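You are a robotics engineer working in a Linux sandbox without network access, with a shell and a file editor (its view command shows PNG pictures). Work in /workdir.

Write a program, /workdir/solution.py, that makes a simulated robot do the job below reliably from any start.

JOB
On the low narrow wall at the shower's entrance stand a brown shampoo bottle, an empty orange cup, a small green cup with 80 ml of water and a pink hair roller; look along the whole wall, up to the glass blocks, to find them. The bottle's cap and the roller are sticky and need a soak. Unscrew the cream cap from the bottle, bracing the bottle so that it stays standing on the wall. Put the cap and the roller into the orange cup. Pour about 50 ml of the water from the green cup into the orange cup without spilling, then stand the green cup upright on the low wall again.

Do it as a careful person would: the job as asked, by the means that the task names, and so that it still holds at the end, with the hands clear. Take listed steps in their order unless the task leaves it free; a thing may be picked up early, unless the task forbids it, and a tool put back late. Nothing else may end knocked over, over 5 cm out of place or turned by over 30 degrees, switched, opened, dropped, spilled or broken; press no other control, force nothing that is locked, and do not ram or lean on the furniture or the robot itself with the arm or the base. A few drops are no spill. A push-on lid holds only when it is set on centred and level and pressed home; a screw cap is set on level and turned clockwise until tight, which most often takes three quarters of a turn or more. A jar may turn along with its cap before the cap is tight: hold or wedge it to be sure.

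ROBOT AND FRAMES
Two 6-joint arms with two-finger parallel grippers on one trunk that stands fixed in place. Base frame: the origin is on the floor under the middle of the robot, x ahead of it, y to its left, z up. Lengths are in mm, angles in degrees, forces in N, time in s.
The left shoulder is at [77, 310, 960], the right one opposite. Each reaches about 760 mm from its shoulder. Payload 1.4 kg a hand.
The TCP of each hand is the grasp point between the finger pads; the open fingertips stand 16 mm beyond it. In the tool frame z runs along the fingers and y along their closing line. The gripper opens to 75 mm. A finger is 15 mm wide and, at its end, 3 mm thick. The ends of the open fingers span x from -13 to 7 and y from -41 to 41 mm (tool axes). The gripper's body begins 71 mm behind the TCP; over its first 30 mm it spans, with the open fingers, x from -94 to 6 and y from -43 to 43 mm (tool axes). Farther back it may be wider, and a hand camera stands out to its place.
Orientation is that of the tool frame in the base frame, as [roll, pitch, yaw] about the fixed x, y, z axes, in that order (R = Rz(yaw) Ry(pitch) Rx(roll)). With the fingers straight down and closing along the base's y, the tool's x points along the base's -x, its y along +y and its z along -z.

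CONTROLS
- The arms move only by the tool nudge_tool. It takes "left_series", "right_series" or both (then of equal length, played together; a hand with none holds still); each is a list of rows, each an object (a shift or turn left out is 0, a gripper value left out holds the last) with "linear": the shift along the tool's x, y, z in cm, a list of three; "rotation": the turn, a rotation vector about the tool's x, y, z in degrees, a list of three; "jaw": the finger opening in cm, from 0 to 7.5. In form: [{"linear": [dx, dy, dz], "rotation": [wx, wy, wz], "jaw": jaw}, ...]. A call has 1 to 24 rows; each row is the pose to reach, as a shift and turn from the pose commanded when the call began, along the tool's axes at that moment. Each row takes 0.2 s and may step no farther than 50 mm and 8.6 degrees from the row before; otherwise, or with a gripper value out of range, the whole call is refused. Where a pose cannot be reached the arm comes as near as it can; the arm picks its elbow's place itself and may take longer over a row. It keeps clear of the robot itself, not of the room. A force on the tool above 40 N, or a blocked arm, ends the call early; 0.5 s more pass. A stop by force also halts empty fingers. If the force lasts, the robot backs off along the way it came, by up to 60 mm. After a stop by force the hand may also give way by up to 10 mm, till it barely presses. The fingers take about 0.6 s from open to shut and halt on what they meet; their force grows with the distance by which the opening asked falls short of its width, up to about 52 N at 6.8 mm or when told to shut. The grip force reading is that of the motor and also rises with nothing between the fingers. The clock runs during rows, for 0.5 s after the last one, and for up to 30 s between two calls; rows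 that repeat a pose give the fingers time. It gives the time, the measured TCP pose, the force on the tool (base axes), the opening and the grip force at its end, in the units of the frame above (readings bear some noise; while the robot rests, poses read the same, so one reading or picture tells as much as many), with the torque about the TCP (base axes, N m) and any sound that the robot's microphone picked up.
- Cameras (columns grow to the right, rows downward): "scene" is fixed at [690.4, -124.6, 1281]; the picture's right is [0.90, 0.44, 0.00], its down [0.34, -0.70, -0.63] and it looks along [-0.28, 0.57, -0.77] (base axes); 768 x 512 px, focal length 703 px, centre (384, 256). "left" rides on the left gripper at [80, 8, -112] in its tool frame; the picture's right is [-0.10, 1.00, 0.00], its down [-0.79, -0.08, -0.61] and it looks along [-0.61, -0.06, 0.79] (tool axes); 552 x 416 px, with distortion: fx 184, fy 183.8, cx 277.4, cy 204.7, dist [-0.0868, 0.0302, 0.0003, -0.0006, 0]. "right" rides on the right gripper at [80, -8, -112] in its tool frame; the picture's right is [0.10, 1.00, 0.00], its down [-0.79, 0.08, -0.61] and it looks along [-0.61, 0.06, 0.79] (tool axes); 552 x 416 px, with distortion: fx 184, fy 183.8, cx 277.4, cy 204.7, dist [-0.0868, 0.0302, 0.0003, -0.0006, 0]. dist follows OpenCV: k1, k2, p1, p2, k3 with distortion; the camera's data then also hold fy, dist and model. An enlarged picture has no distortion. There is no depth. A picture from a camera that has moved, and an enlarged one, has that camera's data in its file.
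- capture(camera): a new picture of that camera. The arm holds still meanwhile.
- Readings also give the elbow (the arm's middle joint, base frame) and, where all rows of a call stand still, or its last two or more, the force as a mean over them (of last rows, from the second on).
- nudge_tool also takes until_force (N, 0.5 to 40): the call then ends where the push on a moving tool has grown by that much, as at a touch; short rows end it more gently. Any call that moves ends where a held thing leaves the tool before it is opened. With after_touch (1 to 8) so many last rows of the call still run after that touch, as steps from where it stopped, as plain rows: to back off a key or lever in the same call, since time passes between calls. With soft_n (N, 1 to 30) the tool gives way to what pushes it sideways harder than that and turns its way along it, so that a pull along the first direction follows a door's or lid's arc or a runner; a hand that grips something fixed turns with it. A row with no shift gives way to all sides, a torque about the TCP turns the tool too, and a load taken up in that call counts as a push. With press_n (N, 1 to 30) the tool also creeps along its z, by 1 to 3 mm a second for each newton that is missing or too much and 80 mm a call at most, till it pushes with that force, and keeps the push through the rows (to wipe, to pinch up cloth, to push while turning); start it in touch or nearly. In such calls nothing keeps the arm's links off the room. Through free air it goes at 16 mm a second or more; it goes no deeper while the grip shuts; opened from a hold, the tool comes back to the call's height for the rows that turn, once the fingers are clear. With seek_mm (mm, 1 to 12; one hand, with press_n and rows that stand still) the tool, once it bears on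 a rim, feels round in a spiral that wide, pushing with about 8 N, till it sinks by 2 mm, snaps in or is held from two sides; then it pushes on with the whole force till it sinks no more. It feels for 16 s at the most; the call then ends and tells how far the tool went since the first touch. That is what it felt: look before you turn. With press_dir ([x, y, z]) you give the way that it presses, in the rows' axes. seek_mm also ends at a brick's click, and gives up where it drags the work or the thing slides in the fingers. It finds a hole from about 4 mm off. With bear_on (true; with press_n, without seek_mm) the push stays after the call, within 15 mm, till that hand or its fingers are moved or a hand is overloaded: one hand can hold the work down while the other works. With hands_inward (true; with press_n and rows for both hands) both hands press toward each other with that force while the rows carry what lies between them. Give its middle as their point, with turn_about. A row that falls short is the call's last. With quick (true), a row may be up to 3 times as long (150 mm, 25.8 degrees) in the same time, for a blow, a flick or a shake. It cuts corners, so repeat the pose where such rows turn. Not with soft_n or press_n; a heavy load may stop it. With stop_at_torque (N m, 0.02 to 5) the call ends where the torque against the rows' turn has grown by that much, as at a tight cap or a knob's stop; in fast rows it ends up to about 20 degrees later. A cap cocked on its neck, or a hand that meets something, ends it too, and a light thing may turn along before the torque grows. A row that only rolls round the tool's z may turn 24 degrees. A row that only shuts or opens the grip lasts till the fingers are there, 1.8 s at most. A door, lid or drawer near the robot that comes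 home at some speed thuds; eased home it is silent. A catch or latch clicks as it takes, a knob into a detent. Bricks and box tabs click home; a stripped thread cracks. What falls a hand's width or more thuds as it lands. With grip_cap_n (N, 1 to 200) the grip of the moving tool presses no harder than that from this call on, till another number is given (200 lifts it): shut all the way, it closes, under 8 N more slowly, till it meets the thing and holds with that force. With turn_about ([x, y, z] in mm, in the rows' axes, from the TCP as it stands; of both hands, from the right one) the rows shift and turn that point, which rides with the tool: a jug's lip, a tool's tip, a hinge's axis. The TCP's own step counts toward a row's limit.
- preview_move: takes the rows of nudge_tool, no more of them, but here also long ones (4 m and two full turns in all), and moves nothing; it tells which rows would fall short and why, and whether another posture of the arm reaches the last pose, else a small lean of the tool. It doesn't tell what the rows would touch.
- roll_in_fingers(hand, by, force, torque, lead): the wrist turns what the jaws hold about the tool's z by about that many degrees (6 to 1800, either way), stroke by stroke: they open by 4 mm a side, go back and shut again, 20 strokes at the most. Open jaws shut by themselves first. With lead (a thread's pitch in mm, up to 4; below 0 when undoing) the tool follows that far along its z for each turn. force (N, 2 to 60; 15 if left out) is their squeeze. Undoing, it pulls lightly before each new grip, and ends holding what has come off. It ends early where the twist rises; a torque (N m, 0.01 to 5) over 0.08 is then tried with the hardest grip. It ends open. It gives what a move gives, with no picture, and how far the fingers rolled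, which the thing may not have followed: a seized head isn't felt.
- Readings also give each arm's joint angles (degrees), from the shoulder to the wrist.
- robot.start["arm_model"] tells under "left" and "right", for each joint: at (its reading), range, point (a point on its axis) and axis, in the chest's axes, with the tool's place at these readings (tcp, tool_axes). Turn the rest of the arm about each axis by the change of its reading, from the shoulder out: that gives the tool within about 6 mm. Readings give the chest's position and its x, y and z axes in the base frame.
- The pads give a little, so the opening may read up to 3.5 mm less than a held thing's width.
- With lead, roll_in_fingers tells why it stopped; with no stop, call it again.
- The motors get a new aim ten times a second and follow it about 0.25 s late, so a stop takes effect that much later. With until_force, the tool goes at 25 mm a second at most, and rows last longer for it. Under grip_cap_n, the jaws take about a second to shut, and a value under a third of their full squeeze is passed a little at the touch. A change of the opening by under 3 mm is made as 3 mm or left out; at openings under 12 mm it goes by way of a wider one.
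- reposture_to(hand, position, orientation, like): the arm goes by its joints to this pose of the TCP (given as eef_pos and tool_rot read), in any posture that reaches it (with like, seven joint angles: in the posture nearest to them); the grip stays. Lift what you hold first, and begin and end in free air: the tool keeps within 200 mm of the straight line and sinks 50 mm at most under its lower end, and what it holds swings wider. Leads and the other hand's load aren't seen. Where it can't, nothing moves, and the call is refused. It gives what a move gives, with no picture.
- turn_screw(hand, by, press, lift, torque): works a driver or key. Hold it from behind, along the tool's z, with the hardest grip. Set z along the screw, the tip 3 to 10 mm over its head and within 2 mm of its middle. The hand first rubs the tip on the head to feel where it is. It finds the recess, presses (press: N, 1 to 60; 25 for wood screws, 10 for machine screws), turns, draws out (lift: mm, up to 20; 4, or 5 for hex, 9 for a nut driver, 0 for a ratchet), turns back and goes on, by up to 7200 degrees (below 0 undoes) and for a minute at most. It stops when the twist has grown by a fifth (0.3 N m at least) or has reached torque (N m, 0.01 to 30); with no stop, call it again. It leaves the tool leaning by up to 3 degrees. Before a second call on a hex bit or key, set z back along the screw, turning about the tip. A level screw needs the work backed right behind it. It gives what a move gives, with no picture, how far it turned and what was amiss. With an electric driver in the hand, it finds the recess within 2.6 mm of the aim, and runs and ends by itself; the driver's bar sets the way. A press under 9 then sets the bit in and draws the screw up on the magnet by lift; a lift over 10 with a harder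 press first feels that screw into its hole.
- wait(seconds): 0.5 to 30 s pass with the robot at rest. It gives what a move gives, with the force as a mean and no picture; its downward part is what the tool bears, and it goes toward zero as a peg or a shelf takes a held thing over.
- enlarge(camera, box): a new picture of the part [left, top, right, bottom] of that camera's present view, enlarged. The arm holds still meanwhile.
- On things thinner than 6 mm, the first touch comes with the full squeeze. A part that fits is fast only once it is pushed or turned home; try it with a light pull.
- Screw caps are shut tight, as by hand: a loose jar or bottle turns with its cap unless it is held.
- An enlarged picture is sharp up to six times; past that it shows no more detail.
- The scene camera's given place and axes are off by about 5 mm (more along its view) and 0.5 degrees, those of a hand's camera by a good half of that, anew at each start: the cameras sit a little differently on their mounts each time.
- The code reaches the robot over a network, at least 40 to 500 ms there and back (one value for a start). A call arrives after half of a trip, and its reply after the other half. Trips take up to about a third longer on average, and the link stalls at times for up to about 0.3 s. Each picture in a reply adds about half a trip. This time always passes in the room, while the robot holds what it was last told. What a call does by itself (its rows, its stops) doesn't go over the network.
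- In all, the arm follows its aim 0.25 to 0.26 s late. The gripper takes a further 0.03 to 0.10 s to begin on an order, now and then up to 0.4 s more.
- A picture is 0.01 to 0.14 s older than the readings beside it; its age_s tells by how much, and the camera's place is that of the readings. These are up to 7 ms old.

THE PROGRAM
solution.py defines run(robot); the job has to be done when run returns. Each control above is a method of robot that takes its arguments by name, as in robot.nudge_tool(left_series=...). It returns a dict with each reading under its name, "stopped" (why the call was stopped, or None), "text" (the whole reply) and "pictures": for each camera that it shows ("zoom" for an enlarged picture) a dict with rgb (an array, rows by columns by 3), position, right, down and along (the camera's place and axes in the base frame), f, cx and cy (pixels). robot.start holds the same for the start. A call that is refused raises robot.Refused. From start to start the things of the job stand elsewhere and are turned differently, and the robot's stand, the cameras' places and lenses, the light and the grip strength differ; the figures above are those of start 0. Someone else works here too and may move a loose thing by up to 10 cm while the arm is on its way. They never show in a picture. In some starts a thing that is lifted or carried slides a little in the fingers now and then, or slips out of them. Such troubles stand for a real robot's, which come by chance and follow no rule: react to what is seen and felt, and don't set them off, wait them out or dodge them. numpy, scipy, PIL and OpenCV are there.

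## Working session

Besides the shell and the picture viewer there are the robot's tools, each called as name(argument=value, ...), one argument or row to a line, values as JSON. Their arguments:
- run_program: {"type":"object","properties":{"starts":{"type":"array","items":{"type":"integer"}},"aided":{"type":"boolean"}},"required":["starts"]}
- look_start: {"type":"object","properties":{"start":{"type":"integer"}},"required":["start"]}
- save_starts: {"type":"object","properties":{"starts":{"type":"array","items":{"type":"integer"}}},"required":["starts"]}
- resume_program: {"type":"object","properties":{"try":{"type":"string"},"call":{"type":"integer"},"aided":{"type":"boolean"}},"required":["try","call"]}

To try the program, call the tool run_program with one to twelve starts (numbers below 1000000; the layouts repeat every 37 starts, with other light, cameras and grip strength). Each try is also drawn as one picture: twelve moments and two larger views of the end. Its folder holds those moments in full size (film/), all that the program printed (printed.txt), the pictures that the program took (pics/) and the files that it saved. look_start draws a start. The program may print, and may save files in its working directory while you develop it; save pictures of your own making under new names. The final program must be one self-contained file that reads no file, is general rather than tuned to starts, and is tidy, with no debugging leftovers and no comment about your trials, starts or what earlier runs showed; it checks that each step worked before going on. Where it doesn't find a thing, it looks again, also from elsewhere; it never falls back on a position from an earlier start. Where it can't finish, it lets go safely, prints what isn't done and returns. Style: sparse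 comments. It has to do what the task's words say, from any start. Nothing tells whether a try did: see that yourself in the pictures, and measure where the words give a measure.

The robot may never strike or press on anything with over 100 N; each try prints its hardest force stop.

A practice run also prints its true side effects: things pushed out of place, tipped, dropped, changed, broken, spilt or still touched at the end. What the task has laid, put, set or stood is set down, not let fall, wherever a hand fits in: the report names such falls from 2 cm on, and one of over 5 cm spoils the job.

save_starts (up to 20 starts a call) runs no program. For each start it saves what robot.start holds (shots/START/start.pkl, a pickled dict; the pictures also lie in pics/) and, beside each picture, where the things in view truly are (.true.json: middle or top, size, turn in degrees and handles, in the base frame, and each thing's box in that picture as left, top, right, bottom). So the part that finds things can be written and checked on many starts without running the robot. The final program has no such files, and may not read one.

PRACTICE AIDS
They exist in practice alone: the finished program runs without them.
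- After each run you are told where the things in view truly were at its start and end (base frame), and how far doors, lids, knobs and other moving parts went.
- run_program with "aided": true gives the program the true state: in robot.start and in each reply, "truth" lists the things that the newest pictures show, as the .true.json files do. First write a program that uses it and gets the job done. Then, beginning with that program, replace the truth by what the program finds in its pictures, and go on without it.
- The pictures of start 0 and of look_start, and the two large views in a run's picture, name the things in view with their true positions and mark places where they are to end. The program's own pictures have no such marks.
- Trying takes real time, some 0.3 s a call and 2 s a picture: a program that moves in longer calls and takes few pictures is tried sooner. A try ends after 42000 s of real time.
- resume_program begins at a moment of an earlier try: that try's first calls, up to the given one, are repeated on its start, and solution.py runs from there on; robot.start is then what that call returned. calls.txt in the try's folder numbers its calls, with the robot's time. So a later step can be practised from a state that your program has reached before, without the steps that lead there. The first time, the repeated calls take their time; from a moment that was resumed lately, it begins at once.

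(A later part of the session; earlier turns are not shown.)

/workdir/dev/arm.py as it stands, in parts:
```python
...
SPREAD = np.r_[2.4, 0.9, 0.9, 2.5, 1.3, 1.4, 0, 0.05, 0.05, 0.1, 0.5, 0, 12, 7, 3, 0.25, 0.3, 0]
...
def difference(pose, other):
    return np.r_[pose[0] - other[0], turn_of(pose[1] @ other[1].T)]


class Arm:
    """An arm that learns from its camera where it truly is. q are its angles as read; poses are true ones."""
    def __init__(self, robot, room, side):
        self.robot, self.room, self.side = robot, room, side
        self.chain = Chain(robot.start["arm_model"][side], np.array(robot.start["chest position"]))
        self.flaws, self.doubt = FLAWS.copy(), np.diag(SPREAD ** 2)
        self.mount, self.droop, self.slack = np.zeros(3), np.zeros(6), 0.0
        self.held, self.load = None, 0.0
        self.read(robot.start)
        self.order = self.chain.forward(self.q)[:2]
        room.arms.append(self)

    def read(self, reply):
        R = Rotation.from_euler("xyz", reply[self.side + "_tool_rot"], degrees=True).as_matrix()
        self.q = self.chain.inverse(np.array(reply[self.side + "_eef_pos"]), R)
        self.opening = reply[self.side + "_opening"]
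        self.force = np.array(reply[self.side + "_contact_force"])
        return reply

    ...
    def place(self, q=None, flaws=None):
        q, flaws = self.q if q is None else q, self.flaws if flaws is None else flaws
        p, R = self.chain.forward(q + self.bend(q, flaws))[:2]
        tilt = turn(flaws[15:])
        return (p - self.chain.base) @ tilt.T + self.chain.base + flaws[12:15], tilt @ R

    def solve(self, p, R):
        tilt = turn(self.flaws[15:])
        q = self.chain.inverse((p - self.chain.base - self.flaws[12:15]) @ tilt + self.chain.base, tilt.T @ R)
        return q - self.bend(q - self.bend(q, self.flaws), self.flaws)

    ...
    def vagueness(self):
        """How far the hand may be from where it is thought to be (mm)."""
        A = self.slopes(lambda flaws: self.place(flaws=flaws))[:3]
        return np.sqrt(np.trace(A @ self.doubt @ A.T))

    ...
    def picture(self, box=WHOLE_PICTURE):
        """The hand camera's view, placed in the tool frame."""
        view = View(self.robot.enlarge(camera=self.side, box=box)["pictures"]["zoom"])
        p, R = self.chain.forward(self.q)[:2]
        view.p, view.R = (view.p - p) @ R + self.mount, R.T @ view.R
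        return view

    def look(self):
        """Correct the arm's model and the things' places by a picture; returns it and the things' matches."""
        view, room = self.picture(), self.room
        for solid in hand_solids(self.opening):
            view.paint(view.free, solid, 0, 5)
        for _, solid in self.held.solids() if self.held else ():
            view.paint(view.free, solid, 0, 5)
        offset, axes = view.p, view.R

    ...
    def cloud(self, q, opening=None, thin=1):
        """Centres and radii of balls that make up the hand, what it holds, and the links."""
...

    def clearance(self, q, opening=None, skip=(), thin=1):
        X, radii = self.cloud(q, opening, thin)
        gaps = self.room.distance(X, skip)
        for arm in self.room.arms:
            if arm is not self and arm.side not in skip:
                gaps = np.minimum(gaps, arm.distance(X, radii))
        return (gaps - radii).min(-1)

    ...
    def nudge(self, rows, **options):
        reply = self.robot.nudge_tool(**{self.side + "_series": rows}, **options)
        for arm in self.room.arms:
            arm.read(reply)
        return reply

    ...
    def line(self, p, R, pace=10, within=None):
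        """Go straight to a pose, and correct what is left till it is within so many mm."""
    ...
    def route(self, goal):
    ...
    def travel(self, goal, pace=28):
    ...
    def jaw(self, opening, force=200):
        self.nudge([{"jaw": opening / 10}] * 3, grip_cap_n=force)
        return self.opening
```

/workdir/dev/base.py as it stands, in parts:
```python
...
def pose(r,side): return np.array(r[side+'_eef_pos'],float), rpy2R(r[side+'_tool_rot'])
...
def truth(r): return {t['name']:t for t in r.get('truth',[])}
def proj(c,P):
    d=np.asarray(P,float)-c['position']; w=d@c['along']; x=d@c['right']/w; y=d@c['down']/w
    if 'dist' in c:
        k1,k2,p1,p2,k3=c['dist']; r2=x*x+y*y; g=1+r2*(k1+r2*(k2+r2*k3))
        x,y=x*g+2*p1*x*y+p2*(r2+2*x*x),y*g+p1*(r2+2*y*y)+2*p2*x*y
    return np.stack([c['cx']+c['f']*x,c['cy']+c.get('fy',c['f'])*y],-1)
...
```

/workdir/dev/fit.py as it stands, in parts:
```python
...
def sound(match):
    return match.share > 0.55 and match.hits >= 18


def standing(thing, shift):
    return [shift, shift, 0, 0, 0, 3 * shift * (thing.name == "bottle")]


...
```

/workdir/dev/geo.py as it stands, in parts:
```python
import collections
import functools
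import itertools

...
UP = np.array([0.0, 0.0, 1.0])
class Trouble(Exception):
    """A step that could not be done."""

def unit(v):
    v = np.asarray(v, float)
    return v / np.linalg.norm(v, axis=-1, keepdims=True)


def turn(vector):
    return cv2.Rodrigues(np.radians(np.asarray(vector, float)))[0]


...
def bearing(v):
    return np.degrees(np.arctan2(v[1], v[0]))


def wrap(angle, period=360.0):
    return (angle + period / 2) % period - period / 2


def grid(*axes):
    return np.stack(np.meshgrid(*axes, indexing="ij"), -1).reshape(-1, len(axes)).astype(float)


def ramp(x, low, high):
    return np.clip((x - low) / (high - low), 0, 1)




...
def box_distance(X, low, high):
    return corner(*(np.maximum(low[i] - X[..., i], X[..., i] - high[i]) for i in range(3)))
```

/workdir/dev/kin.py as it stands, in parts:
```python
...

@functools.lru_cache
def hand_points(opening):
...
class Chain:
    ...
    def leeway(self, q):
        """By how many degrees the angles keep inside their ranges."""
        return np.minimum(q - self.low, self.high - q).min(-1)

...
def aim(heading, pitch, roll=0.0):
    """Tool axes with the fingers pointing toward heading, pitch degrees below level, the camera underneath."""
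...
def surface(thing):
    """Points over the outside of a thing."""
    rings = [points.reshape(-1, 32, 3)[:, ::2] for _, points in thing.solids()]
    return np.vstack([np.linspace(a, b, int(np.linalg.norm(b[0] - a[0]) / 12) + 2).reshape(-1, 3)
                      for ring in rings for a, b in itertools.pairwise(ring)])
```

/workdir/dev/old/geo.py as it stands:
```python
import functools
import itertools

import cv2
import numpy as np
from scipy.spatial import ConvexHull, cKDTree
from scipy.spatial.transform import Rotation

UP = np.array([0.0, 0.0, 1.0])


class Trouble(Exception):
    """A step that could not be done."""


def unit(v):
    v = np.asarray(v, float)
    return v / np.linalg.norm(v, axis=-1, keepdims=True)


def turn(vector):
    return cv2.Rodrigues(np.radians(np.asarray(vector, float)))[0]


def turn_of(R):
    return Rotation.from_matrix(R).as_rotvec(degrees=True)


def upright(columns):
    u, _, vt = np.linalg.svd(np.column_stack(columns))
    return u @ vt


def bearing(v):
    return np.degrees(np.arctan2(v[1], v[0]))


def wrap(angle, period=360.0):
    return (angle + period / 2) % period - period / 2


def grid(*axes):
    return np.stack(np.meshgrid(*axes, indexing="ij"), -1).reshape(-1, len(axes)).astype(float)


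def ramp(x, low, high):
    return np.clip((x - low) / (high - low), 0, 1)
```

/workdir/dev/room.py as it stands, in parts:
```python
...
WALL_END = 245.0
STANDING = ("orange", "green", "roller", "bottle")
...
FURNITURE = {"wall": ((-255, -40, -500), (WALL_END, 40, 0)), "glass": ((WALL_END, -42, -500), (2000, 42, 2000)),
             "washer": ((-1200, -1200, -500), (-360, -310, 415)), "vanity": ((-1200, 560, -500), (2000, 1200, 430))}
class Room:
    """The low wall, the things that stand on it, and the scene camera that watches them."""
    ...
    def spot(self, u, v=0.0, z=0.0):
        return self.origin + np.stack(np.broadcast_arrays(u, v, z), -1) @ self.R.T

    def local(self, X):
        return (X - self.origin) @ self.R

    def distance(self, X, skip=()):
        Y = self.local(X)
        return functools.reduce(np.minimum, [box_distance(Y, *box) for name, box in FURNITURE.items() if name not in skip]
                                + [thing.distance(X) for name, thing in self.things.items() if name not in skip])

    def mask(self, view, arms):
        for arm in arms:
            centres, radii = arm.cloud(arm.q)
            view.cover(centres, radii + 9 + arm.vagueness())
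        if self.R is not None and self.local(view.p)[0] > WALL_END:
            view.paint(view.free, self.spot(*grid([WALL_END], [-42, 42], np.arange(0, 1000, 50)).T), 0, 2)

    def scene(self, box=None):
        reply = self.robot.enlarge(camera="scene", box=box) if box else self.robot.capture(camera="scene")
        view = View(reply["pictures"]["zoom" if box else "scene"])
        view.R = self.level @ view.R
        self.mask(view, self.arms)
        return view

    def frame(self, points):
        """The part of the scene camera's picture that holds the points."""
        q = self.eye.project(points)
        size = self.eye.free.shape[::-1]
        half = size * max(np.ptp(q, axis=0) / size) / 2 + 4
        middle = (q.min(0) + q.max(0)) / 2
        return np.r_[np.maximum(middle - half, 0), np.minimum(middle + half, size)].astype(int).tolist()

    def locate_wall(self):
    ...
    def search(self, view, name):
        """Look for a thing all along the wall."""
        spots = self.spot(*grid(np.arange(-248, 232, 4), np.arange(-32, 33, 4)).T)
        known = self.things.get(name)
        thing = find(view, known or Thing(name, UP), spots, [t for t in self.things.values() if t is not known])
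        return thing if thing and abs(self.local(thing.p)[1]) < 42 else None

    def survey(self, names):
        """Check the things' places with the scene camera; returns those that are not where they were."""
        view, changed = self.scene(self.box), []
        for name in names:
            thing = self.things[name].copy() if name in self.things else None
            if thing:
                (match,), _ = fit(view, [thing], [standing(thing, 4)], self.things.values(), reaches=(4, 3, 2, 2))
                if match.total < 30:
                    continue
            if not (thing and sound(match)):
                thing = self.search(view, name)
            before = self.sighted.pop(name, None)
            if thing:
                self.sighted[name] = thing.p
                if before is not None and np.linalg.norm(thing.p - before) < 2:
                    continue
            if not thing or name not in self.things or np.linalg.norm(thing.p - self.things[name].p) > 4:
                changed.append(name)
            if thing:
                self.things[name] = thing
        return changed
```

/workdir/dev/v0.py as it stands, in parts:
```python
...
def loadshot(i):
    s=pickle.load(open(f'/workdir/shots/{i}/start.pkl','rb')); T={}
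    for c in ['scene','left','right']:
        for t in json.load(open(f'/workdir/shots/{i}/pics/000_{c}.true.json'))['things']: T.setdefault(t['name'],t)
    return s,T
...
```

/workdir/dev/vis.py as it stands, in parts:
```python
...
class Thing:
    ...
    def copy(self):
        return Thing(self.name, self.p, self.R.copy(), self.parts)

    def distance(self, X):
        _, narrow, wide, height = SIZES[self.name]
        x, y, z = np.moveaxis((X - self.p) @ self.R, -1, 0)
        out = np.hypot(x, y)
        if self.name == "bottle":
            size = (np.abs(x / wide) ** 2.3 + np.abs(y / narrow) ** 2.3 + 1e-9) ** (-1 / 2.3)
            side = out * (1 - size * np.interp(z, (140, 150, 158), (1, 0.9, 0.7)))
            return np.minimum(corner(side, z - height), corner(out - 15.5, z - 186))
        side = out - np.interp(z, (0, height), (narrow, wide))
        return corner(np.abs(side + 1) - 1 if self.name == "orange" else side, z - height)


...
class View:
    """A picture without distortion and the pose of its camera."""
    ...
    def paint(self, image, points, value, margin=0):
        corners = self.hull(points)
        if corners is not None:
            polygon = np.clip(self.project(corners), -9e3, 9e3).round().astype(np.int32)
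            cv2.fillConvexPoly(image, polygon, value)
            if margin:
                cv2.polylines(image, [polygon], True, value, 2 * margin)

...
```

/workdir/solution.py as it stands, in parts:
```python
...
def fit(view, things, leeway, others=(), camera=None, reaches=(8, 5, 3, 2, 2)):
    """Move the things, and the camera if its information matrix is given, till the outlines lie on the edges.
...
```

```bash
cd /workdir/dev && python3 - <<'E'
s=open('room.py').read()
a=s.index("    def distance(self, X, skip=()):"); b=s.index("    def mask(")
s=s[:a]+'''    def distance(self, X, spare):
        """Distance to what stands in the room; spare names what may come nearer, and by how much."""
        Y = self.local(X)
        gaps = [box_distance(Y, *box) + spare.get(name, 0) for name, box in FURNITURE.items()]
        gaps += [thing.distance(X) + spare.get(name, 0) for name, thing in self.things.items()]
        return functools.reduce(np.minimum, gaps)

'''+s[b:]
open('room.py','w').write(s)
s=open('arm.py').read()
s=s.replace("def clearance(self, q, opening=None, skip=(), thin=1):","def clearance(self, q, opening=None, thin=1, **spare):").replace("self.room.distance(X, skip)","self.room.distance(X, spare)").replace("if arm is not self and arm.side not in skip:","if arm is not self and arm.side not in spare:")
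open('arm.py','w').write(s)
s=open('geo.py').read()
s=s.replace("import collections\n","import collections\nimport contextlib\n")
s=s.replace('''def unit(v):''','''@contextlib.contextmanager
def supposing(subject, **values):
    before = {name: getattr(subject, name) for name in values}
    vars(subject).update(values)
    try:
        yield
    finally:
        vars(subject).update(before)


def unit(v):''')
open('geo.py','w').write(s)
s=open('vis.py').read()
s=s.replace('''    def distance(self, X):''','''    def out_of(self, p, R):
        """The thing in the world, if it lies so in the frame p, R."""
        return Thing(self.name, p + R @ self.p, R @ self.R, self.parts)

    def into(self, p, R):
        return Thing(self.name, (self.p - p) @ R, R.T @ self.R, self.parts)

    def moved(self, p, yaw=0.0):
        return Thing(self.name, p, turn(yaw * UP) @ self.R, self.parts)

    def distance(self, X):''')
open('vis.py','w').write(s)
E
cat > plan.py <<'E'


HEADINGS = np.arange(0.0, 360, 10)
CAP_GRIP = 181.0

# Height of the grasp point, open and shut width of the fingers, their force, and the pitches that suit.
Grip = collections.namedtuple("Grip", "height opening width force pitches")
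GRIPS = {"bottle": Grip(180, 52, 31, 45, (90, 80, 100, 70, 110, 60, 120, 50, 130)),
         "green": Grip(46, 75, 60, 20, (90, 80, 100, 70, 110, 60, 120, 50, 40, 30)),
         "roller": Grip(62, 58, 37, 15, (90, 82, 98, 74, 106))}


def rate(arm, stages, opening, **spare):
    """Marks for sets of tool poses (p, R), all of which the hand has to take; below 0 they won't do."""
    angles = [arm.solve(np.broadcast_to(p, R.shape[:-1]), R) for p, R in stages]
    marks = np.min([arm.ease(q) for q in angles], 0) - 3
    ease, gap = marks.copy(), np.full(marks.shape, 18.0)
    for q in angles:
        good = marks > 0
        if good.any():
            gap[good] = np.minimum(gap[good], arm.clearance(q[good], opening, **spare) - 3)
            marks[good] = np.minimum(gap[good], 2 * ease[good])
    return np.where(marks > 0, marks + 0.1 * np.minimum(ease, 20), -1)


def rate_grasps(arm, thing, headings, pitch, **spare):
    grip, R = GRIPS[thing.name], aim(headings, pitch)
    p = thing.p + grip.height * UP
    with supposing(arm.room, things={**arm.room.things, thing.name: thing}), supposing(arm, held=None):
        return rate(arm, [(p - back * R[..., 2], R) for back in (0, 25, 55)] + [(p + 25 * UP, R)], grip.opening,
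                    **{thing.name: 14}, **spare)


def without(room, name):
    return supposing(room, things={key: thing for key, thing in room.things.items() if key != name})


def holding(arm, thing, heading, pitch):
    """Suppose that the thing is in the hand, taken with that heading and pitch."""
    grip = GRIPS[thing.name]
    return supposing(arm, held=thing.into(thing.p + grip.height * UP, aim(heading, pitch)), opening=grip.width)


def gap_between(thing, other):
    return other.distance(surface(thing)).min()


def slide_poses(start, shift, yaw, turn_at):
    """Tool poses that shift a thing and turn it about the upright on the given part of the way."""
    t = np.linspace(0, 1, int(max(np.linalg.norm(shift) / 12, abs(yaw) / 5)) + 3)
    turned = ramp(t, *turn_at) * yaw
    return start[0] + t[:, None] * shift, Rotation.from_rotvec(turned[:, None] * UP, degrees=True).as_matrix() @ start[1]


def plan_slide(arm, thing, goal, yaws):
    """Mark, heading, pitch, yaw and timing for shifting a thing just over the wall, turned by one of the yaws."""
    grip, choices, away = GRIPS[thing.name], [], {other.side: 0 for other in arm.room.arms}
    for pitch in grip.pitches:
        first = rate_grasps(arm, thing, HEADINGS, pitch, **away)
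        for yaw in yaws if first.max() > 0 else ():
            headings = HEADINGS[first > 0]
            marks = np.minimum(first[first > 0], rate_grasps(arm, thing.moved(goal, yaw), headings + yaw, pitch, **away))
            choices += [(mark - abs(pitch - 90) / 20 - abs(yaw) / 40, heading, pitch, yaw)
                        for mark, heading in zip(marks, headings) if mark > 0]
    for mark, heading, pitch, yaw in sorted(choices, reverse=True)[:25]:
        start = thing.p + (grip.height + 4) * UP, aim(heading, pitch)
        for turn_at in (0, 1), (0.5, 1), (0, 0.5), (0.3, 0.7):
            path = arm.solve(*slide_poses(start, goal - thing.p, yaw, turn_at))
            with without(arm.room, thing.name), holding(arm, thing, heading, pitch):
                if arm.ease(path).min() > 2 and arm.clearance(path, wall=10, **away).min() > 3:
                    return mark, heading, pitch, yaw, turn_at
    return None


def plan_carry(arm, thing, goal):
    """Mark, heading and pitch for taking a round thing, and the heading for setting it down at the goal."""
    choices, away = [], {other.side: 0 for other in arm.room.arms}
    for pitch in GRIPS[thing.name].pitches:
        first, last = (rate_grasps(arm, t, HEADINGS, pitch, **away) for t in (thing, thing.moved(goal)))
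        marks = np.minimum(first[:, None], last)
        marks = np.where(marks > 0, marks - np.abs(wrap(HEADINGS[:, None] - HEADINGS)) / 25 - abs(pitch - 90) / 40, -99)
        i, j = np.unravel_index(marks.argmax(), marks.shape)
        choices.append((marks[i, j], HEADINGS[i], pitch, HEADINGS[j]))
    return max(choices) if max(choices)[0] > -99 else None


def stroke_range(turner, bottle, **spare):
    """First and last heading of the widest counter-clockwise turn that the hand can give the cap."""
    R, p = aim(HEADINGS, 90), bottle.p + CAP_GRIP * UP
    with supposing(turner, held=None):
        good = rate(turner, [(p, R), (p + 40 * UP, R)], 45, bottle=14, **spare) > 3
    runs = [next((n for n in range(16) if not good[(i + n) % len(good)]), 16) for i in range(len(good))]
    widest = np.flatnonzero(np.array(runs) == max(runs))
    first = HEADINGS[widest[np.argmax(turner.ease(turner.solve(p, R[(widest + max(runs) // 2) % len(good)])))]]
    return first, first + 10 * (max(runs) - 1)


def brace_pose(bottle, heading, pitch, height, short):
    return bottle.p + np.multiply.outer(height, UP) - aim(heading, 0)[..., 2] * np.asarray(short)[..., None], aim(heading, pitch)


def plan_brace(holder, turner, bottle, headings):
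    """Mark and (heading, pitch, height, shortfall) for holding the bottle's body while the other hand turns the cap."""
    choices = grid(headings, (0, 10, 20, 30, 40), (95, 110, 125), (10, 19, 27))
    p, R = brace_pose(bottle, *choices.T)
    with without(holder.room, "bottle"):
        marks = rate(holder, [(p - back * R[..., 2], R) for back in (0, 30, 60)], 66, **{turner.side: 0})
    marks = np.where(marks > 0, np.minimum(marks, 12) - choices[:, 3] / 8 - choices[:, 1] / 20, -99)
    best = None
    for k in np.argsort(-marks)[:12]:
        if marks[k] > -99:
            placed = bottle.moved(bottle.p, wrap(choices[k, 0] - bearing(bottle.R[:, 0]), 180))
            with supposing(holder, q=holder.solve(p[k], R[k]), opening=41), \
                    supposing(holder.room, things={**holder.room.things, "bottle": placed}):
                stroke = np.ptp(stroke_range(turner, placed)) if stroke_range(turner, placed)[1] >= stroke_range(turner, placed)[0] else 0
            if stroke >= 50 and (best is None or marks[k] + min(stroke, 120) / 10 > best[0]):
                best = marks[k] + min(stroke, 120) / 10, choices[k]
            if stroke >= 120:
                break
    return best
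E
cat > mock.py <<'E'
from v0 import loadshot
import time,sys,pickle
for f in ['geo','vis','fit','kin','room','arm','plan']: exec(compile(open(f+'.py').read(),f+'.py','exec'))
np.set_printoptions(precision=1, suppress=True, linewidth=200)
NM={'green':'dosing cup','roller':'heated roller','orange':'rinsing cup','bottle':'shampoo bottle'}
class Rob: pass
def world(i,seed=None):
    s,T=loadshot(i); r=Rob(); r.start=s; room=Room(r); L=T['shower ledge']
    room.origin=np.array(L['top'],float); room.R=turn([0,0,L['yaw']+90])
    room.things={k:Thing(k,T[n]['centre'][:2]+[440],turn([0,0,T[n]['yaw']])) for k,n in NM.items()}
    left,right=Arm(r,room,'left'),Arm(r,room,'right')
    left.q=np.array([30,10,100,60,0,0.]); right.q=np.array([-30,10,100,60,0,0.])
    if seed is not None:
        g=np.random.default_rng(seed+i)
        for a in (left,right): a.flaws=a.flaws+SPREAD*g.normal(size=len(SPREAD))
    return room,left,right
E
cat > t_reach.py <<'E'
from mock import *
for i in (2,36,13,29,17,0,16,18):
    room,left,right=world(i); b=room.things['bottle']; room.things={}
    out=[]
    for v in (-12,0,12):
      for u in np.arange(150,-200,-10.):
        bb=b.moved(room.spot(u,v)); t=time.time()
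        r=plan_brace(right,left,bb,bearing(bb.p-right.chain.base)+np.arange(-30,31,10))
        if r: print(i,v,u,bb.p,r,f'{time.time()-t:.1f}s'); out.append(1)
        if len(out)>=2: out=[]; break
E
python3 t_reach.py
```

```text
17 -12 -90.0 [460.8 231.9 440. ] (np.float64(6.648481837171216), array([ 63.,  20., 125.,  27.])) 0.6s
17 0 -90.0 [452.4 240.4 440. ] (np.float64(4.877465531459388), array([ 64.,  20., 125.,  27.])) 0.5s
17 12 -100.0 [436.8 241.8 440. ] (np.float64(7.909041282350725), array([ 65.2,  20. , 125. ,  27. ])) 0.5s
0 -12 -90.0 [460.8 231.9 440. ] (np.float64(6.6857434821498485), array([ 63.,  20., 125.,  27.])) 0.6s
0 0 -90.0 [452.4 240.4 440. ] (np.float64(4.9153066244499595), array([ 64.,  20., 125.,  27.])) 0.5s
0 12 -100.0 [436.8 241.8 440. ] (np.float64(7.935142468534259), array([ 65.2,  20. , 125. ,  27. ])) 0.5s
```

```bash
cd /workdir/dev && cat > t_reach2.py <<'E'
from mock import *
room,left,right=world(36); b=room.things['bottle']; room.things={}
for y in (200,230,260,290):
  bb=b.moved(np.array([350,y,440.]))
  ch=grid(bearing(bb.p-right.chain.base)+np.arange(-30,31,10), (0, 10, 20, 30, 40), (95, 110, 125), (10, 19, 27))
  p,R=brace_pose(bb,*ch.T); q=right.solve(p,R); e=right.ease(q); k=np.argsort(-e)[:4]
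  print(y,[(ch[j].round().tolist(),e[j].round(1).item(),right.chain.leeway(q[j]).round().item(),right.clearance(q[j],66,left=0).round().item()) for j in k])
  print(right.ease(right.solve(p[k]-60*R[k,:,2],R[k])))
  with supposing(right,q=q[k[0]],opening=41):
    Q=left.solve(np.broadcast_to(bb.p+181*UP,(36,3)),aim(HEADINGS,90)); print(left.ease(Q).round(),left.clearance(Q,45).round())
E
python3 t_reach2.py
```

```text
200 [([80.0, 40.0, 125.0, 27.0], 21.2, 31.0, 110.0), ([80.0, 40.0, 125.0, 19.0], 20.9, 30.0, 110.0), ([90.0, 40.0, 125.0, 27.0], 20.8, 30.0, 110.0), ([80.0, 40.0, 125.0, 10.0], 20.6, 29.0, 110.0)]
[23.2 23.8 24.5 24.4]
[ 26.  26.  27.  29.  29.  29.  30.  30.  27.  17.   7.  -4. -15. -26. -38. -49. -61. -51. -40. -28. -17.  -6.   5.  15.  25.  30.  30.  29.  29.  29.  29.  29.  29.  29.  29.  27.] [ -2.  -1.  -2.  -3.  -1.  -1. -15. -30. -37. -38. -37. -22.  -6.  -1.  -2.  -1.  -2.  -1.  -2.  -1.  -1.  -2.  -6.  -9. -10. -22. -30. -28. -27. -13.  -8.  -2.  -1.  -1.  -2.  -1.]
230 [([81.0, 40.0, 125.0, 27.0], 19.7, 27.0, 110.0), ([81.0, 40.0, 125.0, 19.0], 18.5, 26.0, 110.0), ([91.0, 40.0, 125.0, 27.0], 18.0, 25.0, 110.0), ([71.0, 40.0, 125.0, 27.0], 17.5, 28.0, 110.0)]
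[24.1 23.9 23.6 15.9]
[ 26.  26.  27.  29.  29.  29.  30.  30.  30.  23.  13.   2.  -9. -20. -31. -43. -55. -58. -46. -34. -23. -12.  -1.  10.  20.  30.  30.  30.  30.  29.  29.  29.  29.  29.  29.  27.] [ -2.  -1.  -1.  -2.  -1.  -2. -13. -28. -36. -36. -38. -23.  -8.  -1.  -2.  -1.  -2.  -1.  -2.  -1.  -1.  -2.  -3.  -7. -10. -20. -30. -27. -28. -15.  -9.  -3.  -2.  -1.  -1.  -1.]
260 [([73.0, 40.0, 125.0, 27.0], 13.4, 24.0, 110.0), ([83.0, 40.0, 125.0, 27.0], 12.9, 22.0, 110.0), ([83.0, 30.0, 125.0, 27.0], 12.0, 21.0, 89.0), ([73.0, 30.0, 125.0, 27.0], 11.4, 22.0, 89.0)]
[17.3 23.2 22.  14. ]
[ 26.  26.  27.  29.  29.  30.  30.  30.  30.  29.  19.   8.  -2. -13. -25. -36. -48. -60. -53. -41. -29. -18.  -7.   4.  14.  25.  30.  30.  30.  30.  29.  29.  29.  29.  29.  27.] [ -1.  -2.  -2.  -1.  -3. -17. -31. -37. -37. -34. -20.  -5.  -1.  -1.  -2.  -2.  -3.  -2.  -1.  -1.  -2.  -1.  -6. -10. -23. -30. -29. -25. -12.  -7.  -1.  -2.  -1.  -1.  -1.  -2.]
290 [([74.0, 30.0, 125.0, 27.0], 3.6, 17.0, 89.0), ([84.0, 30.0, 125.0, 27.0], 3.4, 15.0, 89.0), ([64.0, 30.0, 125.0, 27.0], 2.6, 18.0, 90.0), ([74.0, 40.0, 125.0, 27.0], 2.5, 15.0, 110.0)]
[13.9 21.1  5.2 17.5]
[ 26.  26.  27.  29.  29.  29.  30.  30.  30.  30.  25.  15.   4.  -7. -18. -29. -41. -53. -60. -48. -36. -25. -13.  -2.   8.  19.  29.  30.  30.  30.  30.  29.  29.  29.  29.  27.] [ -1.   1.  -2.  -0.  -1.  -3. -15. -15. -15. -16.  -5.  -1.  -0.  -2.   1.  -1.  -1.  -1.  -2.  -2.  -1.  -2.  -5. -12.  -9. -10. -10.  -7. -13.  -7.  -2.  -1.  -2.  -2.  -1.  -0.]
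```

```bash
cd /workdir/dev && cat > t_reach2.py <<'E'
from mock import *
room,left,right=world(36); b=room.things['bottle']; room.things={}
bb=b.moved(np.array([350,250,440.]))
for pitch in (0,10,20,30,40):
  for h in (80,95,110,125):
    out=''
    for short in (10,19,27):
      p,R=brace_pose(bb,64,pitch,h,short)
      with supposing(right,q=right.solve(p,R),opening=41):
        Q=left.solve(np.broadcast_to(bb.p+181*UP,(36,3)),aim(HEADINGS,90)); X,rad=left.cloud(Q,45); c=(right.distance(X,rad)-rad).min(-1)
      ymax=max([0]+[y for y in range(150,340,5) if max(right.ease(right.solve(*brace_pose(b.moved(np.array([350,y,440.])),hh,pitch,h,short))) for hh in (60,70,80))>3])
      out+=f'  s{short}: n6={(c>6).sum():2d} n10={(c>10).sum():2d} best={c.max():3.0f} ymax={ymax}'
    print(pitch,h,out)
print(c.round())
E
python3 t_reach2.py
```

```text
0 80   s10: n6=36 n10=36 best= 44 ymax=0  s19: n6=36 n10=36 best= 51 ymax=0  s27: n6=36 n10=36 best= 57 ymax=0
0 95   s10: n6=36 n10=36 best= 35 ymax=0  s19: n6=36 n10=36 best= 41 ymax=0  s27: n6=36 n10=36 best= 46 ymax=0
0 110   s10: n6=36 n10=30 best= 24 ymax=0  s19: n6=36 n10=36 best= 30 ymax=0  s27: n6=36 n10=36 best= 36 ymax=0
0 125   s10: n6=18 n10= 3 best= 13 ymax=0  s19: n6=26 n10=22 best= 19 ymax=0  s27: n6=32 n10=24 best= 24 ymax=0
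10 80   s10: n6=36 n10=36 best= 31 ymax=0  s19: n6=36 n10=36 best= 40 ymax=0  s27: n6=36 n10=36 best= 48 ymax=0
10 95   s10: n6=21 n10=18 best= 26 ymax=0  s19: n6=36 n10=24 best= 33 ymax=0  s27: n6=36 n10=36 best= 39 ymax=0
10 110   s10: n6=18 n10= 5 best= 17 ymax=175  s19: n6=20 n10=19 best= 24 ymax=185  s27: n6=24 n10=20 best= 31 ymax=190
10 125   s10: n6= 2 n10= 0 best=  8 ymax=215  s19: n6=18 n10= 4 best= 15 ymax=225  s27: n6=20 n10=20 best= 21 ymax=230
20 80   s10: n6= 5 n10= 3 best= 15 ymax=180  s19: n6=19 n10=14 best= 24 ymax=190  s27: n6=36 n10=21 best= 32 ymax=200
20 95   s10: n6= 4 n10= 3 best= 15 ymax=215  s19: n6=14 n10= 6 best= 22 ymax=225  s27: n6=18 n10=16 best= 28 ymax=230
20 110   s10: n6= 0 n10= 0 best=  5 ymax=240  s19: n6= 7 n10= 4 best= 12 ymax=245  s27: n6=16 n10= 8 best= 19 ymax=255
20 125   s10: n6= 0 n10= 0 best=  0 ymax=255  s19: n6= 0 n10= 0 best=  5 ymax=265  s27: n6= 8 n10= 6 best= 13 ymax=275
30 80   s10: n6= 0 n10= 0 best=  0 ymax=220  s19: n6= 0 n10= 0 best=  4 ymax=230  s27: n6= 4 n10= 0 best=  8 ymax=240
30 95   s10: n6= 0 n10= 0 best= -1 ymax=240  s19: n6= 0 n10= 0 best= -0 ymax=250  s27: n6= 0 n10= 0 best=  3 ymax=255
30 110   s10: n6= 0 n10= 0 best= -1 ymax=255  s19: n6= 0 n10= 0 best= -0 ymax=265  s27: n6= 0 n10= 0 best=  1 ymax=275
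30 125   s10: n6= 0 n10= 0 best= -1 ymax=270  s19: n6= 0 n10= 0 best= -1 ymax=280  s27: n6= 0 n10= 0 best=  1 ymax=290
40 80   s10: n6= 0 n10= 0 best= -1 ymax=225  s19: n6= 0 n10= 0 best= -1 ymax=235  s27: n6= 0 n10= 0 best= -1 ymax=245
40 95   s10: n6= 0 n10= 0 best= -1 ymax=240  s19: n6= 0 n10= 0 best= -1 ymax=250  s27: n6= 0 n10= 0 best= -1 ymax=260
40 110   s10: n6= 0 n10= 0 best= -1 ymax=255  s19: n6= 0 n10= 0 best= -1 ymax=265  s27: n6= 0 n10= 0 best=  0 ymax=275
40 125   s10: n6= 0 n10= 0 best= -1 ymax=270  s19: n6= 0 n10= 0 best= -0 ymax=280  s27: n6= 0 n10= 0 best= -0 ymax=285
[ -2.  -3.  -1.  -5. -20. -33. -37. -37. -31. -18.  -3.  -0.  -2.  -2.  -1.  -2.  -1.  -1.  -1.  -3.  -1.  -7. -12. -25. -29. -29. -23. -11.  -6.  -1.  -1.  -2.  -0.  -2.  -1.  -1.]
```

```bash
cd /workdir/dev && cat > t_reach2.py <<'E'
from mock import *
room,left,right=world(1); b=room.things['bottle']; room.things={}
def longest(g):
    r=[next((n for n in range(36) if not g[(i+n)%36]),36) for i in range(36)]; i=int(np.argmax(r)); return i*10,(max(r)-1)*10
for y,hh,pitch,h,short in [(245,65,20,110,19),(265,65,20,125,19),(275,65,20,125,27),(275,80,20,125,27),(265,65,30,110,19),(280,65,30,125,19),(280,80,30,125,19),(290,70,30,125,27),(280,65,25,135,19)]:
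    bb=b.moved(np.array([350,y,440.])); p,R=brace_pose(bb,hh,pitch,h,short); out=''
    with supposing(right,q=right.solve(p,R),opening=41):
      for tp in (50,60,70,80,90,100,110,120,130):
        Q=left.solve(np.broadcast_to(bb.p+181*UP,(36,3)),aim(HEADINGS,tp)); c=left.clearance(Q,42); e=left.ease(Q)
        out+=f' {tp}:{longest((c>7)&(e>4))}'
      print(y,hh,pitch,h,short,round(right.ease(right.q)),out)
E
python3 t_reach2.py
```

```text
245 65 20 110 19 0  50:(280, 20) 60:(250, 0) 70:(0, -10) 80:(0, -10) 90:(30, 70) 100:(20, 90) 110:(10, 100) 120:(10, 110) 130:(0, 70)
265 65 20 125 19 1  50:(0, -10) 60:(0, -10) 70:(0, -10) 80:(0, -10) 90:(0, -10) 100:(60, 10) 110:(60, 10) 120:(0, -10) 130:(0, -10)
275 65 20 125 27 1  50:(300, 20) 60:(300, 10) 70:(0, -10) 80:(40, 0) 90:(30, 70) 100:(10, 110) 110:(0, 80) 120:(0, 60) 130:(350, 60)
275 80 20 125 27 3  50:(300, 30) 60:(300, 20) 70:(0, -10) 80:(20, 0) 90:(40, 70) 100:(30, 90) 110:(20, 60) 120:(10, 50) 130:(10, 40)
265 65 30 110 19 2  50:(0, -10) 60:(0, -10) 70:(0, -10) 80:(0, -10) 90:(0, -10) 100:(0, -10) 110:(0, -10) 120:(0, -10) 130:(0, -10)
280 65 30 125 19 3  50:(0, -10) 60:(0, -10) 70:(0, -10) 80:(0, -10) 90:(0, -10) 100:(0, -10) 110:(0, -10) 120:(0, -10) 130:(0, -10)
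280 80 30 125 19 4  50:(0, -10) 60:(0, -10) 70:(0, -10) 80:(0, -10) 90:(0, -10) 100:(0, -10) 110:(0, -10) 120:(0, -10) 130:(0, -10)
290 70 30 125 27 3  50:(0, -10) 60:(0, -10) 70:(0, -10) 80:(0, -10) 90:(0, -10) 100:(0, -10) 110:(0, -10) 120:(0, -10) 130:(0, -10)
280 65 25 135 19 5  50:(0, -10) 60:(0, -10) 70:(0, -10) 80:(0, -10) 90:(0, -10) 100:(0, -10) 110:(0, -10) 120:(0, -10) 130:(0, -10)
```

```bash
cd /workdir/dev && python3 - <<'E'
s=open('room.py').read()
a=s.index("    def survey(self, names):")
s=s[:a]+'''    def survey(self, names):
        """Check the things' places with the scene camera; returns those that are seen, and those that have moved."""
        view, seen, moved = self.scene(self.box), set(), set()
        for name in names:
            known = self.things.get(name)
            thing = known and known.copy()
            if thing:
                (match,), _ = fit(view, [thing], [standing(thing, 4)], self.things.values(), reaches=(4, 3, 2, 2))
            if not (thing and sound(match)):
                thing = self.search(view, name)
            if not thing:
                continue
            seen.add(name)
            if known and min(np.linalg.norm(thing.p - p) for p in (known.p, self.sighted.get(name, known.p))) < 4:
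                self.sighted.setdefault(name, thing.p)
            else:
                self.things[name], self.sighted[name] = thing, thing.p
                moved.add(name)
        return seen, moved
'''
s=s.replace('''        return thing if thing and abs(self.local(thing.p)[1]) < 42 else None
''','''        if thing and known and thing.R[:, 0] @ known.R[:, 0] < 0:
            thing = thing.moved(thing.p, 180)
        return thing if thing and abs(self.local(thing.p)[1]) < 42 else None
''')
open('room.py','w').write(s)
E
cat > job.py <<'E'


class Moved(Trouble):
    """Something is no longer where the plan had it."""


class Job:
    def __init__(self, robot):
        self.robot, self.room = robot, Room(robot)
        self.arms = self.left, self.right = [Arm(robot, self.room, side) for side in ("left", "right")]

    def other(self, arm):
        return self.right if arm is self.left else self.left

    def go_to_best(self, arm, goals, marks):
        for k in np.argsort(-marks)[:6]:
            if arm.route(goals[k]) is not None:
                return arm.travel(goals[k])
        raise Trouble(f"no clear way for the {arm.side} arm")

    def park(self, arm):
        """Take an arm away from the wall and out of the scene camera's sight of it."""
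        outward = 1 if arm is self.left else -1
        headings, reach, height, pitch = grid(outward * np.arange(-20, 71, 15), (170, 220, 270), (860, 920), (90, 60)).T
        R = aim(headings, pitch)
        goals = arm.solve(np.c_[arm.chain.base[:2] + reach[:, None] * aim(headings, 0)[:, :2, 2], height], R)
        goals = goals[arm.ease(goals) > 4]
        X, radii = arm.cloud(goals, thin=6)
        wall = self.room.spot(*grid(np.arange(-250, 250, 30), [0], (0, 100, 190)).T)
        sight = cKDTree(np.linspace(wall, self.room.eye.p, 30).reshape(-1, 3)).query(X)[0] - radii
        work = box_distance(self.room.local(X), (-330, -110, 0), (WALL_END, 110, 420)) - radii
        marks = (3 * np.minimum(arm.clearance(goals, thin=4), 60) + np.minimum(sight.min(1), 60)
                 + np.minimum(work.min(1), 80) - np.abs(goals - arm.q).sum(1) / 20)
        self.go_to_best(arm, goals, marks)

    def view_from_above(self, arm, u, unlike=()):
        """Bring the hand's camera over that part of the wall, in a posture unlike the given ones."""
        target = self.room.spot(u, 0, 60)
        along, across, height, heading, pitch, roll = grid(
            (-60, 0, 60), (0, 50), (250, 290), (-40, -20, 0, 20, 40), (50, 70, 90), (-50, 0, 50)).T
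        R = aim(bearing(target - arm.chain.base) + heading, pitch, roll)
        p = self.room.spot(u + along, across, height)
        goals = arm.solve(p, R)
        sight = unit(target - p - R @ [80, 0, -112])[:, None] @ R @ [-0.2, 0, 0.98]
        good = (arm.ease(goals) > 6) & (sight[:, 0] > 0.85)
        goals, sight = goals[good], sight[good, 0]
        marks = np.minimum(arm.clearance(goals, thin=4) - 2 * arm.vagueness(), 30) + 100 * sight
        for q in unlike:
            marks += np.minimum(np.abs(goals - q).sum(1), 150) / 8
        self.go_to_best(arm, goals, marks)

    def get_bearings(self, arm):
        """Let an arm find out how it sits, by looking at the things from a few postures."""
        places = sorted((self.room.local(thing.p)[0] for thing in self.room.things.values()),
                        key=lambda u: np.linalg.norm(self.room.spot(u) - arm.chain.base))
        postures = []
        for u in np.resize(np.minimum(places[:2], 60), 4):
            self.view_from_above(arm, u, postures)
            postures.append(arm.q)
            arm.calibrate()
            matches = arm.look()[1]
            if len(postures) > 1 and sum(map(sound, matches.values())) > 1:
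                return
        raise Trouble(f"the {arm.side} hand's camera does not make out the things")

    def watch(self):
        seen, moved = self.room.survey(list(self.room.things))
        if moved:
            raise Moved(f"moved: {', '.join(moved)}")
        return seen

    def stand_off(self, arm, p, R):
        """Angles for waiting over a pose, if may be with the whole hand above the tallest thing."""
        goals = arm.solve(p + np.arange(0, 200, 15)[:, None] * UP, np.tile(R, (14, 1, 1)))
        goals = goals[:max(1, np.argmin(np.r_[arm.ease(goals) > 1, False]))]
        lowest = self.room.local(arm.cloud(goals, thin=4)[0])[..., 2].min(1)
        return goals[np.argmax(np.minimum(lowest, 205) + 3 * np.minimum(arm.clearance(goals, thin=2), 25))]

    def reach(self, arm, name, offset, R, opening):
        """Bring the open fingers round a thing, with their grasp point at that offset from its foot."""
        planned = self.room.things[name].p
        goal = lambda back: self.room.things[name].p + offset - back * R[:, 2]
        arm.jaw(opening)
        arm.travel(self.stand_off(arm, goal(55), R))
        self.watch()
        arm.look()
        arm.travel(arm.solve(goal(55), R), pace=18)
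        self.watch()
        for back in 55, 25, 0:
            arm.line(goal(back), R, within=1.5 if back else 1)
            view, matches = arm.look()
            if np.linalg.norm(self.room.things[name].p - planned) > 9 or (
                    not sound(matches[name]) and matches[name].total > 40 and name not in self.watch()):
                raise Moved(f"the {name} is not where it was")
        arm.line(goal(0), R, within=1)

    def start(self):
        if not self.room.locate_wall():
            raise Trouble("the wall is not in sight")
        self.room.survey(STANDING)
        for arm in self.right, self.left:
            self.park(arm)
        self.room.things, self.room.sighted = {}, {}
        self.room.survey(STANDING)
        for arm in self.right, self.left:
            self.get_bearings(arm)
            if arm is self.right:
                self.park(arm)
E
python3 - <<'E'
s=open('/workdir/dev/arm.py').read()
s=s.replace('''    def look(self):''','''    def calibrate(self):
        """Find how the camera sits on its mount from where the open fingertips show."""
        view = self.picture([166, 8, 386, 174])
        view.paint(view.free, grid((-94, 6.5), (-70, 70), (-90, -37)), 0)
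        fingers = Thing("fingers", np.zeros(3), parts=finger_outlines(self.opening))
        (match,), _ = fit(view, [fingers], [[4, 4, 4, 0, 0, 0]], reaches=(8, 6, 4, 3, 2, 2))
        if match.share > self.mount_match:
            self.mount, self.mount_match = self.mount - fingers.p, match.share

    def look(self):''')
s=s.replace("        self.held, self.load = None, 0.0\n","        self.held, self.load, self.mount_match = None, 0.0, 0.6\n")
open('/workdir/dev/arm.py','w').write(s)
s=open('/workdir/dev/kin.py').read()
s=s.replace('''@functools.lru_cache''','''def finger_outlines(opening):
    """The fingers as the hand's camera sees them; a level is (z, far x, inner y, outer y)."""
    levels = (16, -6.5, 0.03, 1.82), (-12, -31, 0.48, 6.95), (-40, -58, 1.5, 18.7)
    return [("dark", np.array([(x, side * (opening / 2 + y), z) for z, far, *ys in pair for x in (6.5, far) for y in ys]))
            for side in (1, -1) for pair in itertools.pairwise(levels)]


@functools.lru_cache''')
open('/workdir/dev/kin.py','w').write(s)
E
python3 - <<'E'
import sys; sys.path.insert(0,'/workdir/dev')
from v0 import *
for i in (1,2):
  s,T=loadshot(i)
  for side in ('left','right'):
    p,R=pose(s,side); c=dict(s['pictures'][side]); 
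    P=np.array([[0,y,z] for y in (-45,45) for z in (16,-12,-37)])@R.T+p
    print(proj(c,P).round().tolist())
E
```

```text
[[224.0, 192.0], [215.0, 214.0], [205.0, 241.0], [333.0, 183.0], [343.0, 205.0], [354.0, 231.0]]
[[222.0, 183.0], [212.0, 204.0], [200.0, 230.0], [331.0, 192.0], [340.0, 214.0], [351.0, 240.0]]
[[223.0, 192.0], [214.0, 214.0], [204.0, 240.0], [333.0, 183.0], [342.0, 204.0], [354.0, 230.0]]
[[223.0, 183.0], [213.0, 204.0], [201.0, 230.0], [331.0, 192.0], [340.0, 214.0], [351.0, 240.0]]
```

```bash
cd /workdir/dev && sed -i 's/\[166, 8, 386, 174\]/[180, 130, 375, 277]/' arm.py && ls ../runs/006_start1/pics | head -14; ls ../runs/006_start1/pics | wc -l; head -12 ../runs/006_start1/calls.txt; df -h /workdir | tail -1
cat > spy.py <<'E'


import pickle, time, traceback, sys
np.set_printoptions(precision=1, suppress=True, linewidth=200)
NM={'green':'dosing cup','roller':'heated roller','orange':'rinsing cup','bottle':'shampoo bottle','cap':'shampoo bottle cap'}
class Spy:
    def __init__(s,robot):
        s.r=robot; s.start=robot.start; s.Refused=robot.Refused; s.log=[]; s.truth={}; s.note(robot.start); s.t=0
    def note(s,o):
        for t in o.get('truth',[]) or []: s.truth[t['name']]=t
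        if 't' in o: s.t=o['t']
    def __getattr__(s,name):
        def call(**kw):
            o=getattr(s.r,name)(**kw); s.note(o)
            e=dict(o)
            if e.get('pictures'): e['pictures']={k:{**p,'rgb':cv2.imencode('.png',p['rgb'])[1]} for k,p in e['pictures'].items()}
            s.log.append((name,kw,e))
            if o.get('stopped') or 'short' in o.get('text','') and name!='preview_move' or 'sound' in o.get('text','') or 'heard' in o.get('text',''): print('  !!',len(s.log),name,o.get('stopped'),[l for l in o['text'].split('\n') if 'short' in l or 'sound' in l or 'heard' in l])
            return o
        return call
    def T(s,k):
        t=s.truth.get(NM[k]); return t and f"{k}{[int(x) for x in t['centre']]} y{t['yaw']:.0f} t{t['tilt']}"+''.join(f' {a}={b}' for a,b in t.items() if a not in('name','centre','size','yaw','tilt','foot_top_z'))
    def save(s): pickle.dump((s.start,s.log),open('log.pkl','wb'))
def trace(cls,name,show):
    f=getattr(cls,name)
    def g(self,*a,**k):
        t=time.process_time(); o=f(self,*a,**k); print(f'[{len(SPY.log)} {SPY.t:.0f}s cpu{time.process_time()-t:.1f}] {getattr(self,"side","")[:1]} {name}',show(self,o,*a,**k)); return o
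    setattr(cls,name,g)
def _look(self,o):
    return ' '.join(f'{k[0]}{m.share:.2f}/{m.hits}' for k,m in o[1].items())+f' vague {self.vagueness():.1f}'
_l=Arm.look
def look(self):
    a=self.place(); b={k:t.p for k,t in self.room.things.items()}; o=_l(self)
    print(f'[{len(SPY.log)} {SPY.t:.0f}s] {self.side[0]} look',_look(self,o),'jump',difference(self.place(),a),'things',' '.join(f'{np.linalg.norm(t.p-b[k]):.1f}' for k,t in self.room.things.items())); return o
Arm.look=look
trace(Arm,'calibrate',lambda s,o:(s.mount,round(s.mount_match,2)))
trace(Arm,'travel',lambda s,o,goal,**k:f'q {goal.round()} err {np.round(s.q-goal,2).tolist()}')
trace(Arm,'line',lambda s,o,p,R,**k:f'{p} miss {difference(s.place(),(p,R))} F {s.force}')
trace(Room,'survey',lambda s,o,names:f'unseen {set(names)-o[0] or ""} moved {o[1] or ""}')
def spied(body):
    def run(robot):
        global SPY
        SPY=Spy(robot)
        try: body(SPY)
        except Exception: traceback.print_exc(file=sys.stdout)
        finally: SPY.save()
    return run
E
cat > e6.py <<'E'
@spied
def run(robot):
    job=Job(robot); job.start(); room=job.room; arm=job.left
    for k,t in room.things.items(): print(k,t.p,bearing(t.R[:,0]),robot.T(k))
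    b=room.things['bottle']; h0,h1=stroke_range(arm,b); print('stroke',h0,h1)
    h1=min(h1,h0+60)
    job.reach(arm,'bottle',CAP_GRIP*UP,aim(h0,90),52)
    p=arm.place()[0]
    for press in (0,15,30,45,60):
        print('jaw',arm.jaw(0),robot.T('bottle'),robot.T('cap'))
        p0,R0=arm.order
        if press: 
            arm.nudge([{'linear':[0,0,press/10*k/8]} for k in range(1,9)]+[{'linear':[0,0,press/10]}]*2); arm.order=(p0+R0[:,2]*press,R0)
        print('press',press,arm.force,arm.place()[0]-p)
        for k in range(4):
            p0,R0=arm.order
            o=arm.nudge([{'rotation':[0,0,-(h1-h0)/4*j/4]} for j in range(1,5)]); arm.order=(p0,R0@turn([0,0,-(h1-h0)/4]))
            print('   ',o['left_ft_torque'],arm.force,arm.place()[0]-p,f'{bearing(arm.place()[1][:,1])-90:.0f}',robot.T('bottle'),robot.T('cap'))
        p0,R0=arm.order
        if press: 
            arm.nudge([{'linear':[0,0,-press/10*k/8]} for k in range(1,9)]); arm.order=(p0-R0[:,2]*press,R0)
        arm.jaw(52); arm.droop=np.zeros(6)
        arm.line(p,aim(h0,90),pace=25,within=1); arm.look(); p=room.things['bottle'].p+CAP_GRIP*UP; arm.line(p,aim(h0,90),within=1)
    arm.line(p+60*UP,aim(h0,90))
E
cat > mk.sh <<'E'
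#!/bin/bash
cd /workdir/dev; cat geo.py vis.py fit.py kin.py room.py arm.py plan.py job.py "$@" > ../solution.py; python3 -m py_compile ../solution.py
E
chmod +x mk.sh; ./mk.sh spy.py e6.py
```

```text
000_left.json
000_left.png
000_right.json
000_right.png
000_scene.json
000_scene.png
004_scene.json
004_scene.png
005_zoom.json
005_zoom.png
006_zoom.json
006_zoom.png
007_zoom.json
007_zoom.png
80
1 1.5 s nudge_tool
2 5.3 s nudge_tool
3 5.4 s capture
4 5.5 s enlarge
5 5.6 s enlarge
6 5.7 s enlarge
7 5.8 s enlarge
8 9.7 s nudge_tool
9 9.8 s enlarge
10 15.2 s nudge_tool
11 16.4 s nudge_tool
12 16.4 s enlarge
/dev/vda        252G  1.8G   80G   3% /
```

run_program(
  starts=[1],
  aided=true,
)

```text
start 1: the program ran to its end; ended at 0 s after 1 calls; force stops 0; side effects: none; picture: runs/008_start1/film.png
truly, at the start (base frame, mm): shampoo bottle middle [351.0, 266.0, 521.0], turned -117.0 degrees; shampoo bottle cap middle [351.0, 266.0, 615.0], turned -117.0 degrees; rinsing cup middle [348.0, 76.0, 488.0], turned 55.0 degrees; heated roller middle [354.0, -14.0, 470.0], turned 17.0 degrees; dosing cup middle [350.0, 168.0, 470.0], turned 0.0 degrees; shower ledge top [350.0, 180.0, 440.0], turned 0.0 degrees
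truly, at the end (base frame, mm): shampoo bottle middle [351.0, 266.0, 521.0], turned -117.0 degrees; shampoo bottle cap middle [351.0, 266.0, 615.0], turned -117.0 degrees; rinsing cup middle [348.0, 76.0, 488.0], turned 55.0 degrees; heated roller middle [354.0, -14.0, 470.0], turned 17.0 degrees; dosing cup middle [350.0, 168.0, 470.0], turned 0.0 degrees; shower ledge top [350.0, 180.0, 440.0], turned 0.0 degrees
Traceback (most recent call last):
  File "solution.py", line 1195, in run
    try: body(SPY)
         ~~~~^^^^^
  File "solution.py", line 1201, in run
    job=Job(robot); job.start(); room=job.room; arm=job.left
                    ~~~~~~~~~^^
  File "solution.py", line 1141, in start
    if not self.room.locate_wall():
           ~~~~~~~~~~~~~~~~~~~~~^^
  File "solution.py", line 629, in locate_wall
    self.box = self.frame(self.spot(*grid((-270, 260), (-60, 60), (0, 195)).T))
               ~~~~~~~~~~^^^^^^^^^^^^^^^^^^^^^^^^^^^^^^^^^^^^^^^^^^^^^^^^^^^^^^
  File "solution.py", line 607, in frame
    half = size * max(np.ptp(q, axis=0) / size) / 2 + 4
           ~~~~~^~~~~~~~~~~~~~~~~~~~~~~~~~~~~~~
TypeError: can't multiply sequence by non-int of type 'numpy.float64'
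```

```bash
cd /workdir/dev && sed -i 's/size = self.eye.free.shape\[::-1\]/size = np.array(self.eye.free.shape[::-1])/' room.py && cat > t_mock1.py <<'E'
from mock import *
exec(open('job.py').read())
for i in (1,2,6,13,17,18,33):
    room,left,right=world(i); room.eye=View(room.robot.start['pictures']['scene'])
    job=Job.__new__(Job); job.room=room; job.arms=job.left,job.right=left,right
    for a in job.arms: a.read(room.robot.start)
    def follow(self,path,pace): self.q=path[-1]; print('  ',self.side,len(path),self.q.round(),self.place()[0],self.clearance(self.q).round(),self.clearance(path).min().round())
    Arm.follow=follow; t=time.time(); print(i)
    job.park(right); job.park(left)
    for a in (right,left):
        places = sorted((room.local(thing.p)[0] for thing in room.things.values()),key=lambda u: np.linalg.norm(room.spot(u) - a.chain.base)); P=[]
        for u in np.minimum(places[:2],60): job.view_from_above(a,u,P); P.append(a.q); a.doubt=a.doubt/10
        job.park(a)
    print(time.time()-t)
E
python3 t_mock1.py 2>&1 | tail -80; ./mk.sh spy.py e6.py
```

```text
1
   right 36 [  5.  12. 107.  63.   0.  -0.] [ 329.  -276.5  920. ] 260.0 241.0
   left 93 [ 70.   6. 128.  47.   1.  -0.] [135.2 506.7 860. ] 85.0 36.0
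   right 38 [ 31.  49. 111.   8.  16.  -2.] [350. -74. 690.] 170.0 170.0
   right 47 [52. 75. 43. 62.  1.  0.] [350.  76. 730.] 169.0 153.0
   right 44 [  5.  12. 107.  63.   0.  -0.] [ 329.  -276.5  920. ] 260.0 160.0
Traceback (most recent call last):
  File "/workdir/dev/t_mock1.py", line 12, in <module>
    for u in np.minimum(places[:2],60): job.view_from_above(a,u,P); P.append(a.q); a.doubt=a.doubt/10
                                        ~~~~~~~~~~~~~~~~~~~^^^^^^^
  File "<string>", line 50, in view_from_above
  File "<string>", line 19, in go_to_best
mock.Trouble: no clear way for the left arm
```

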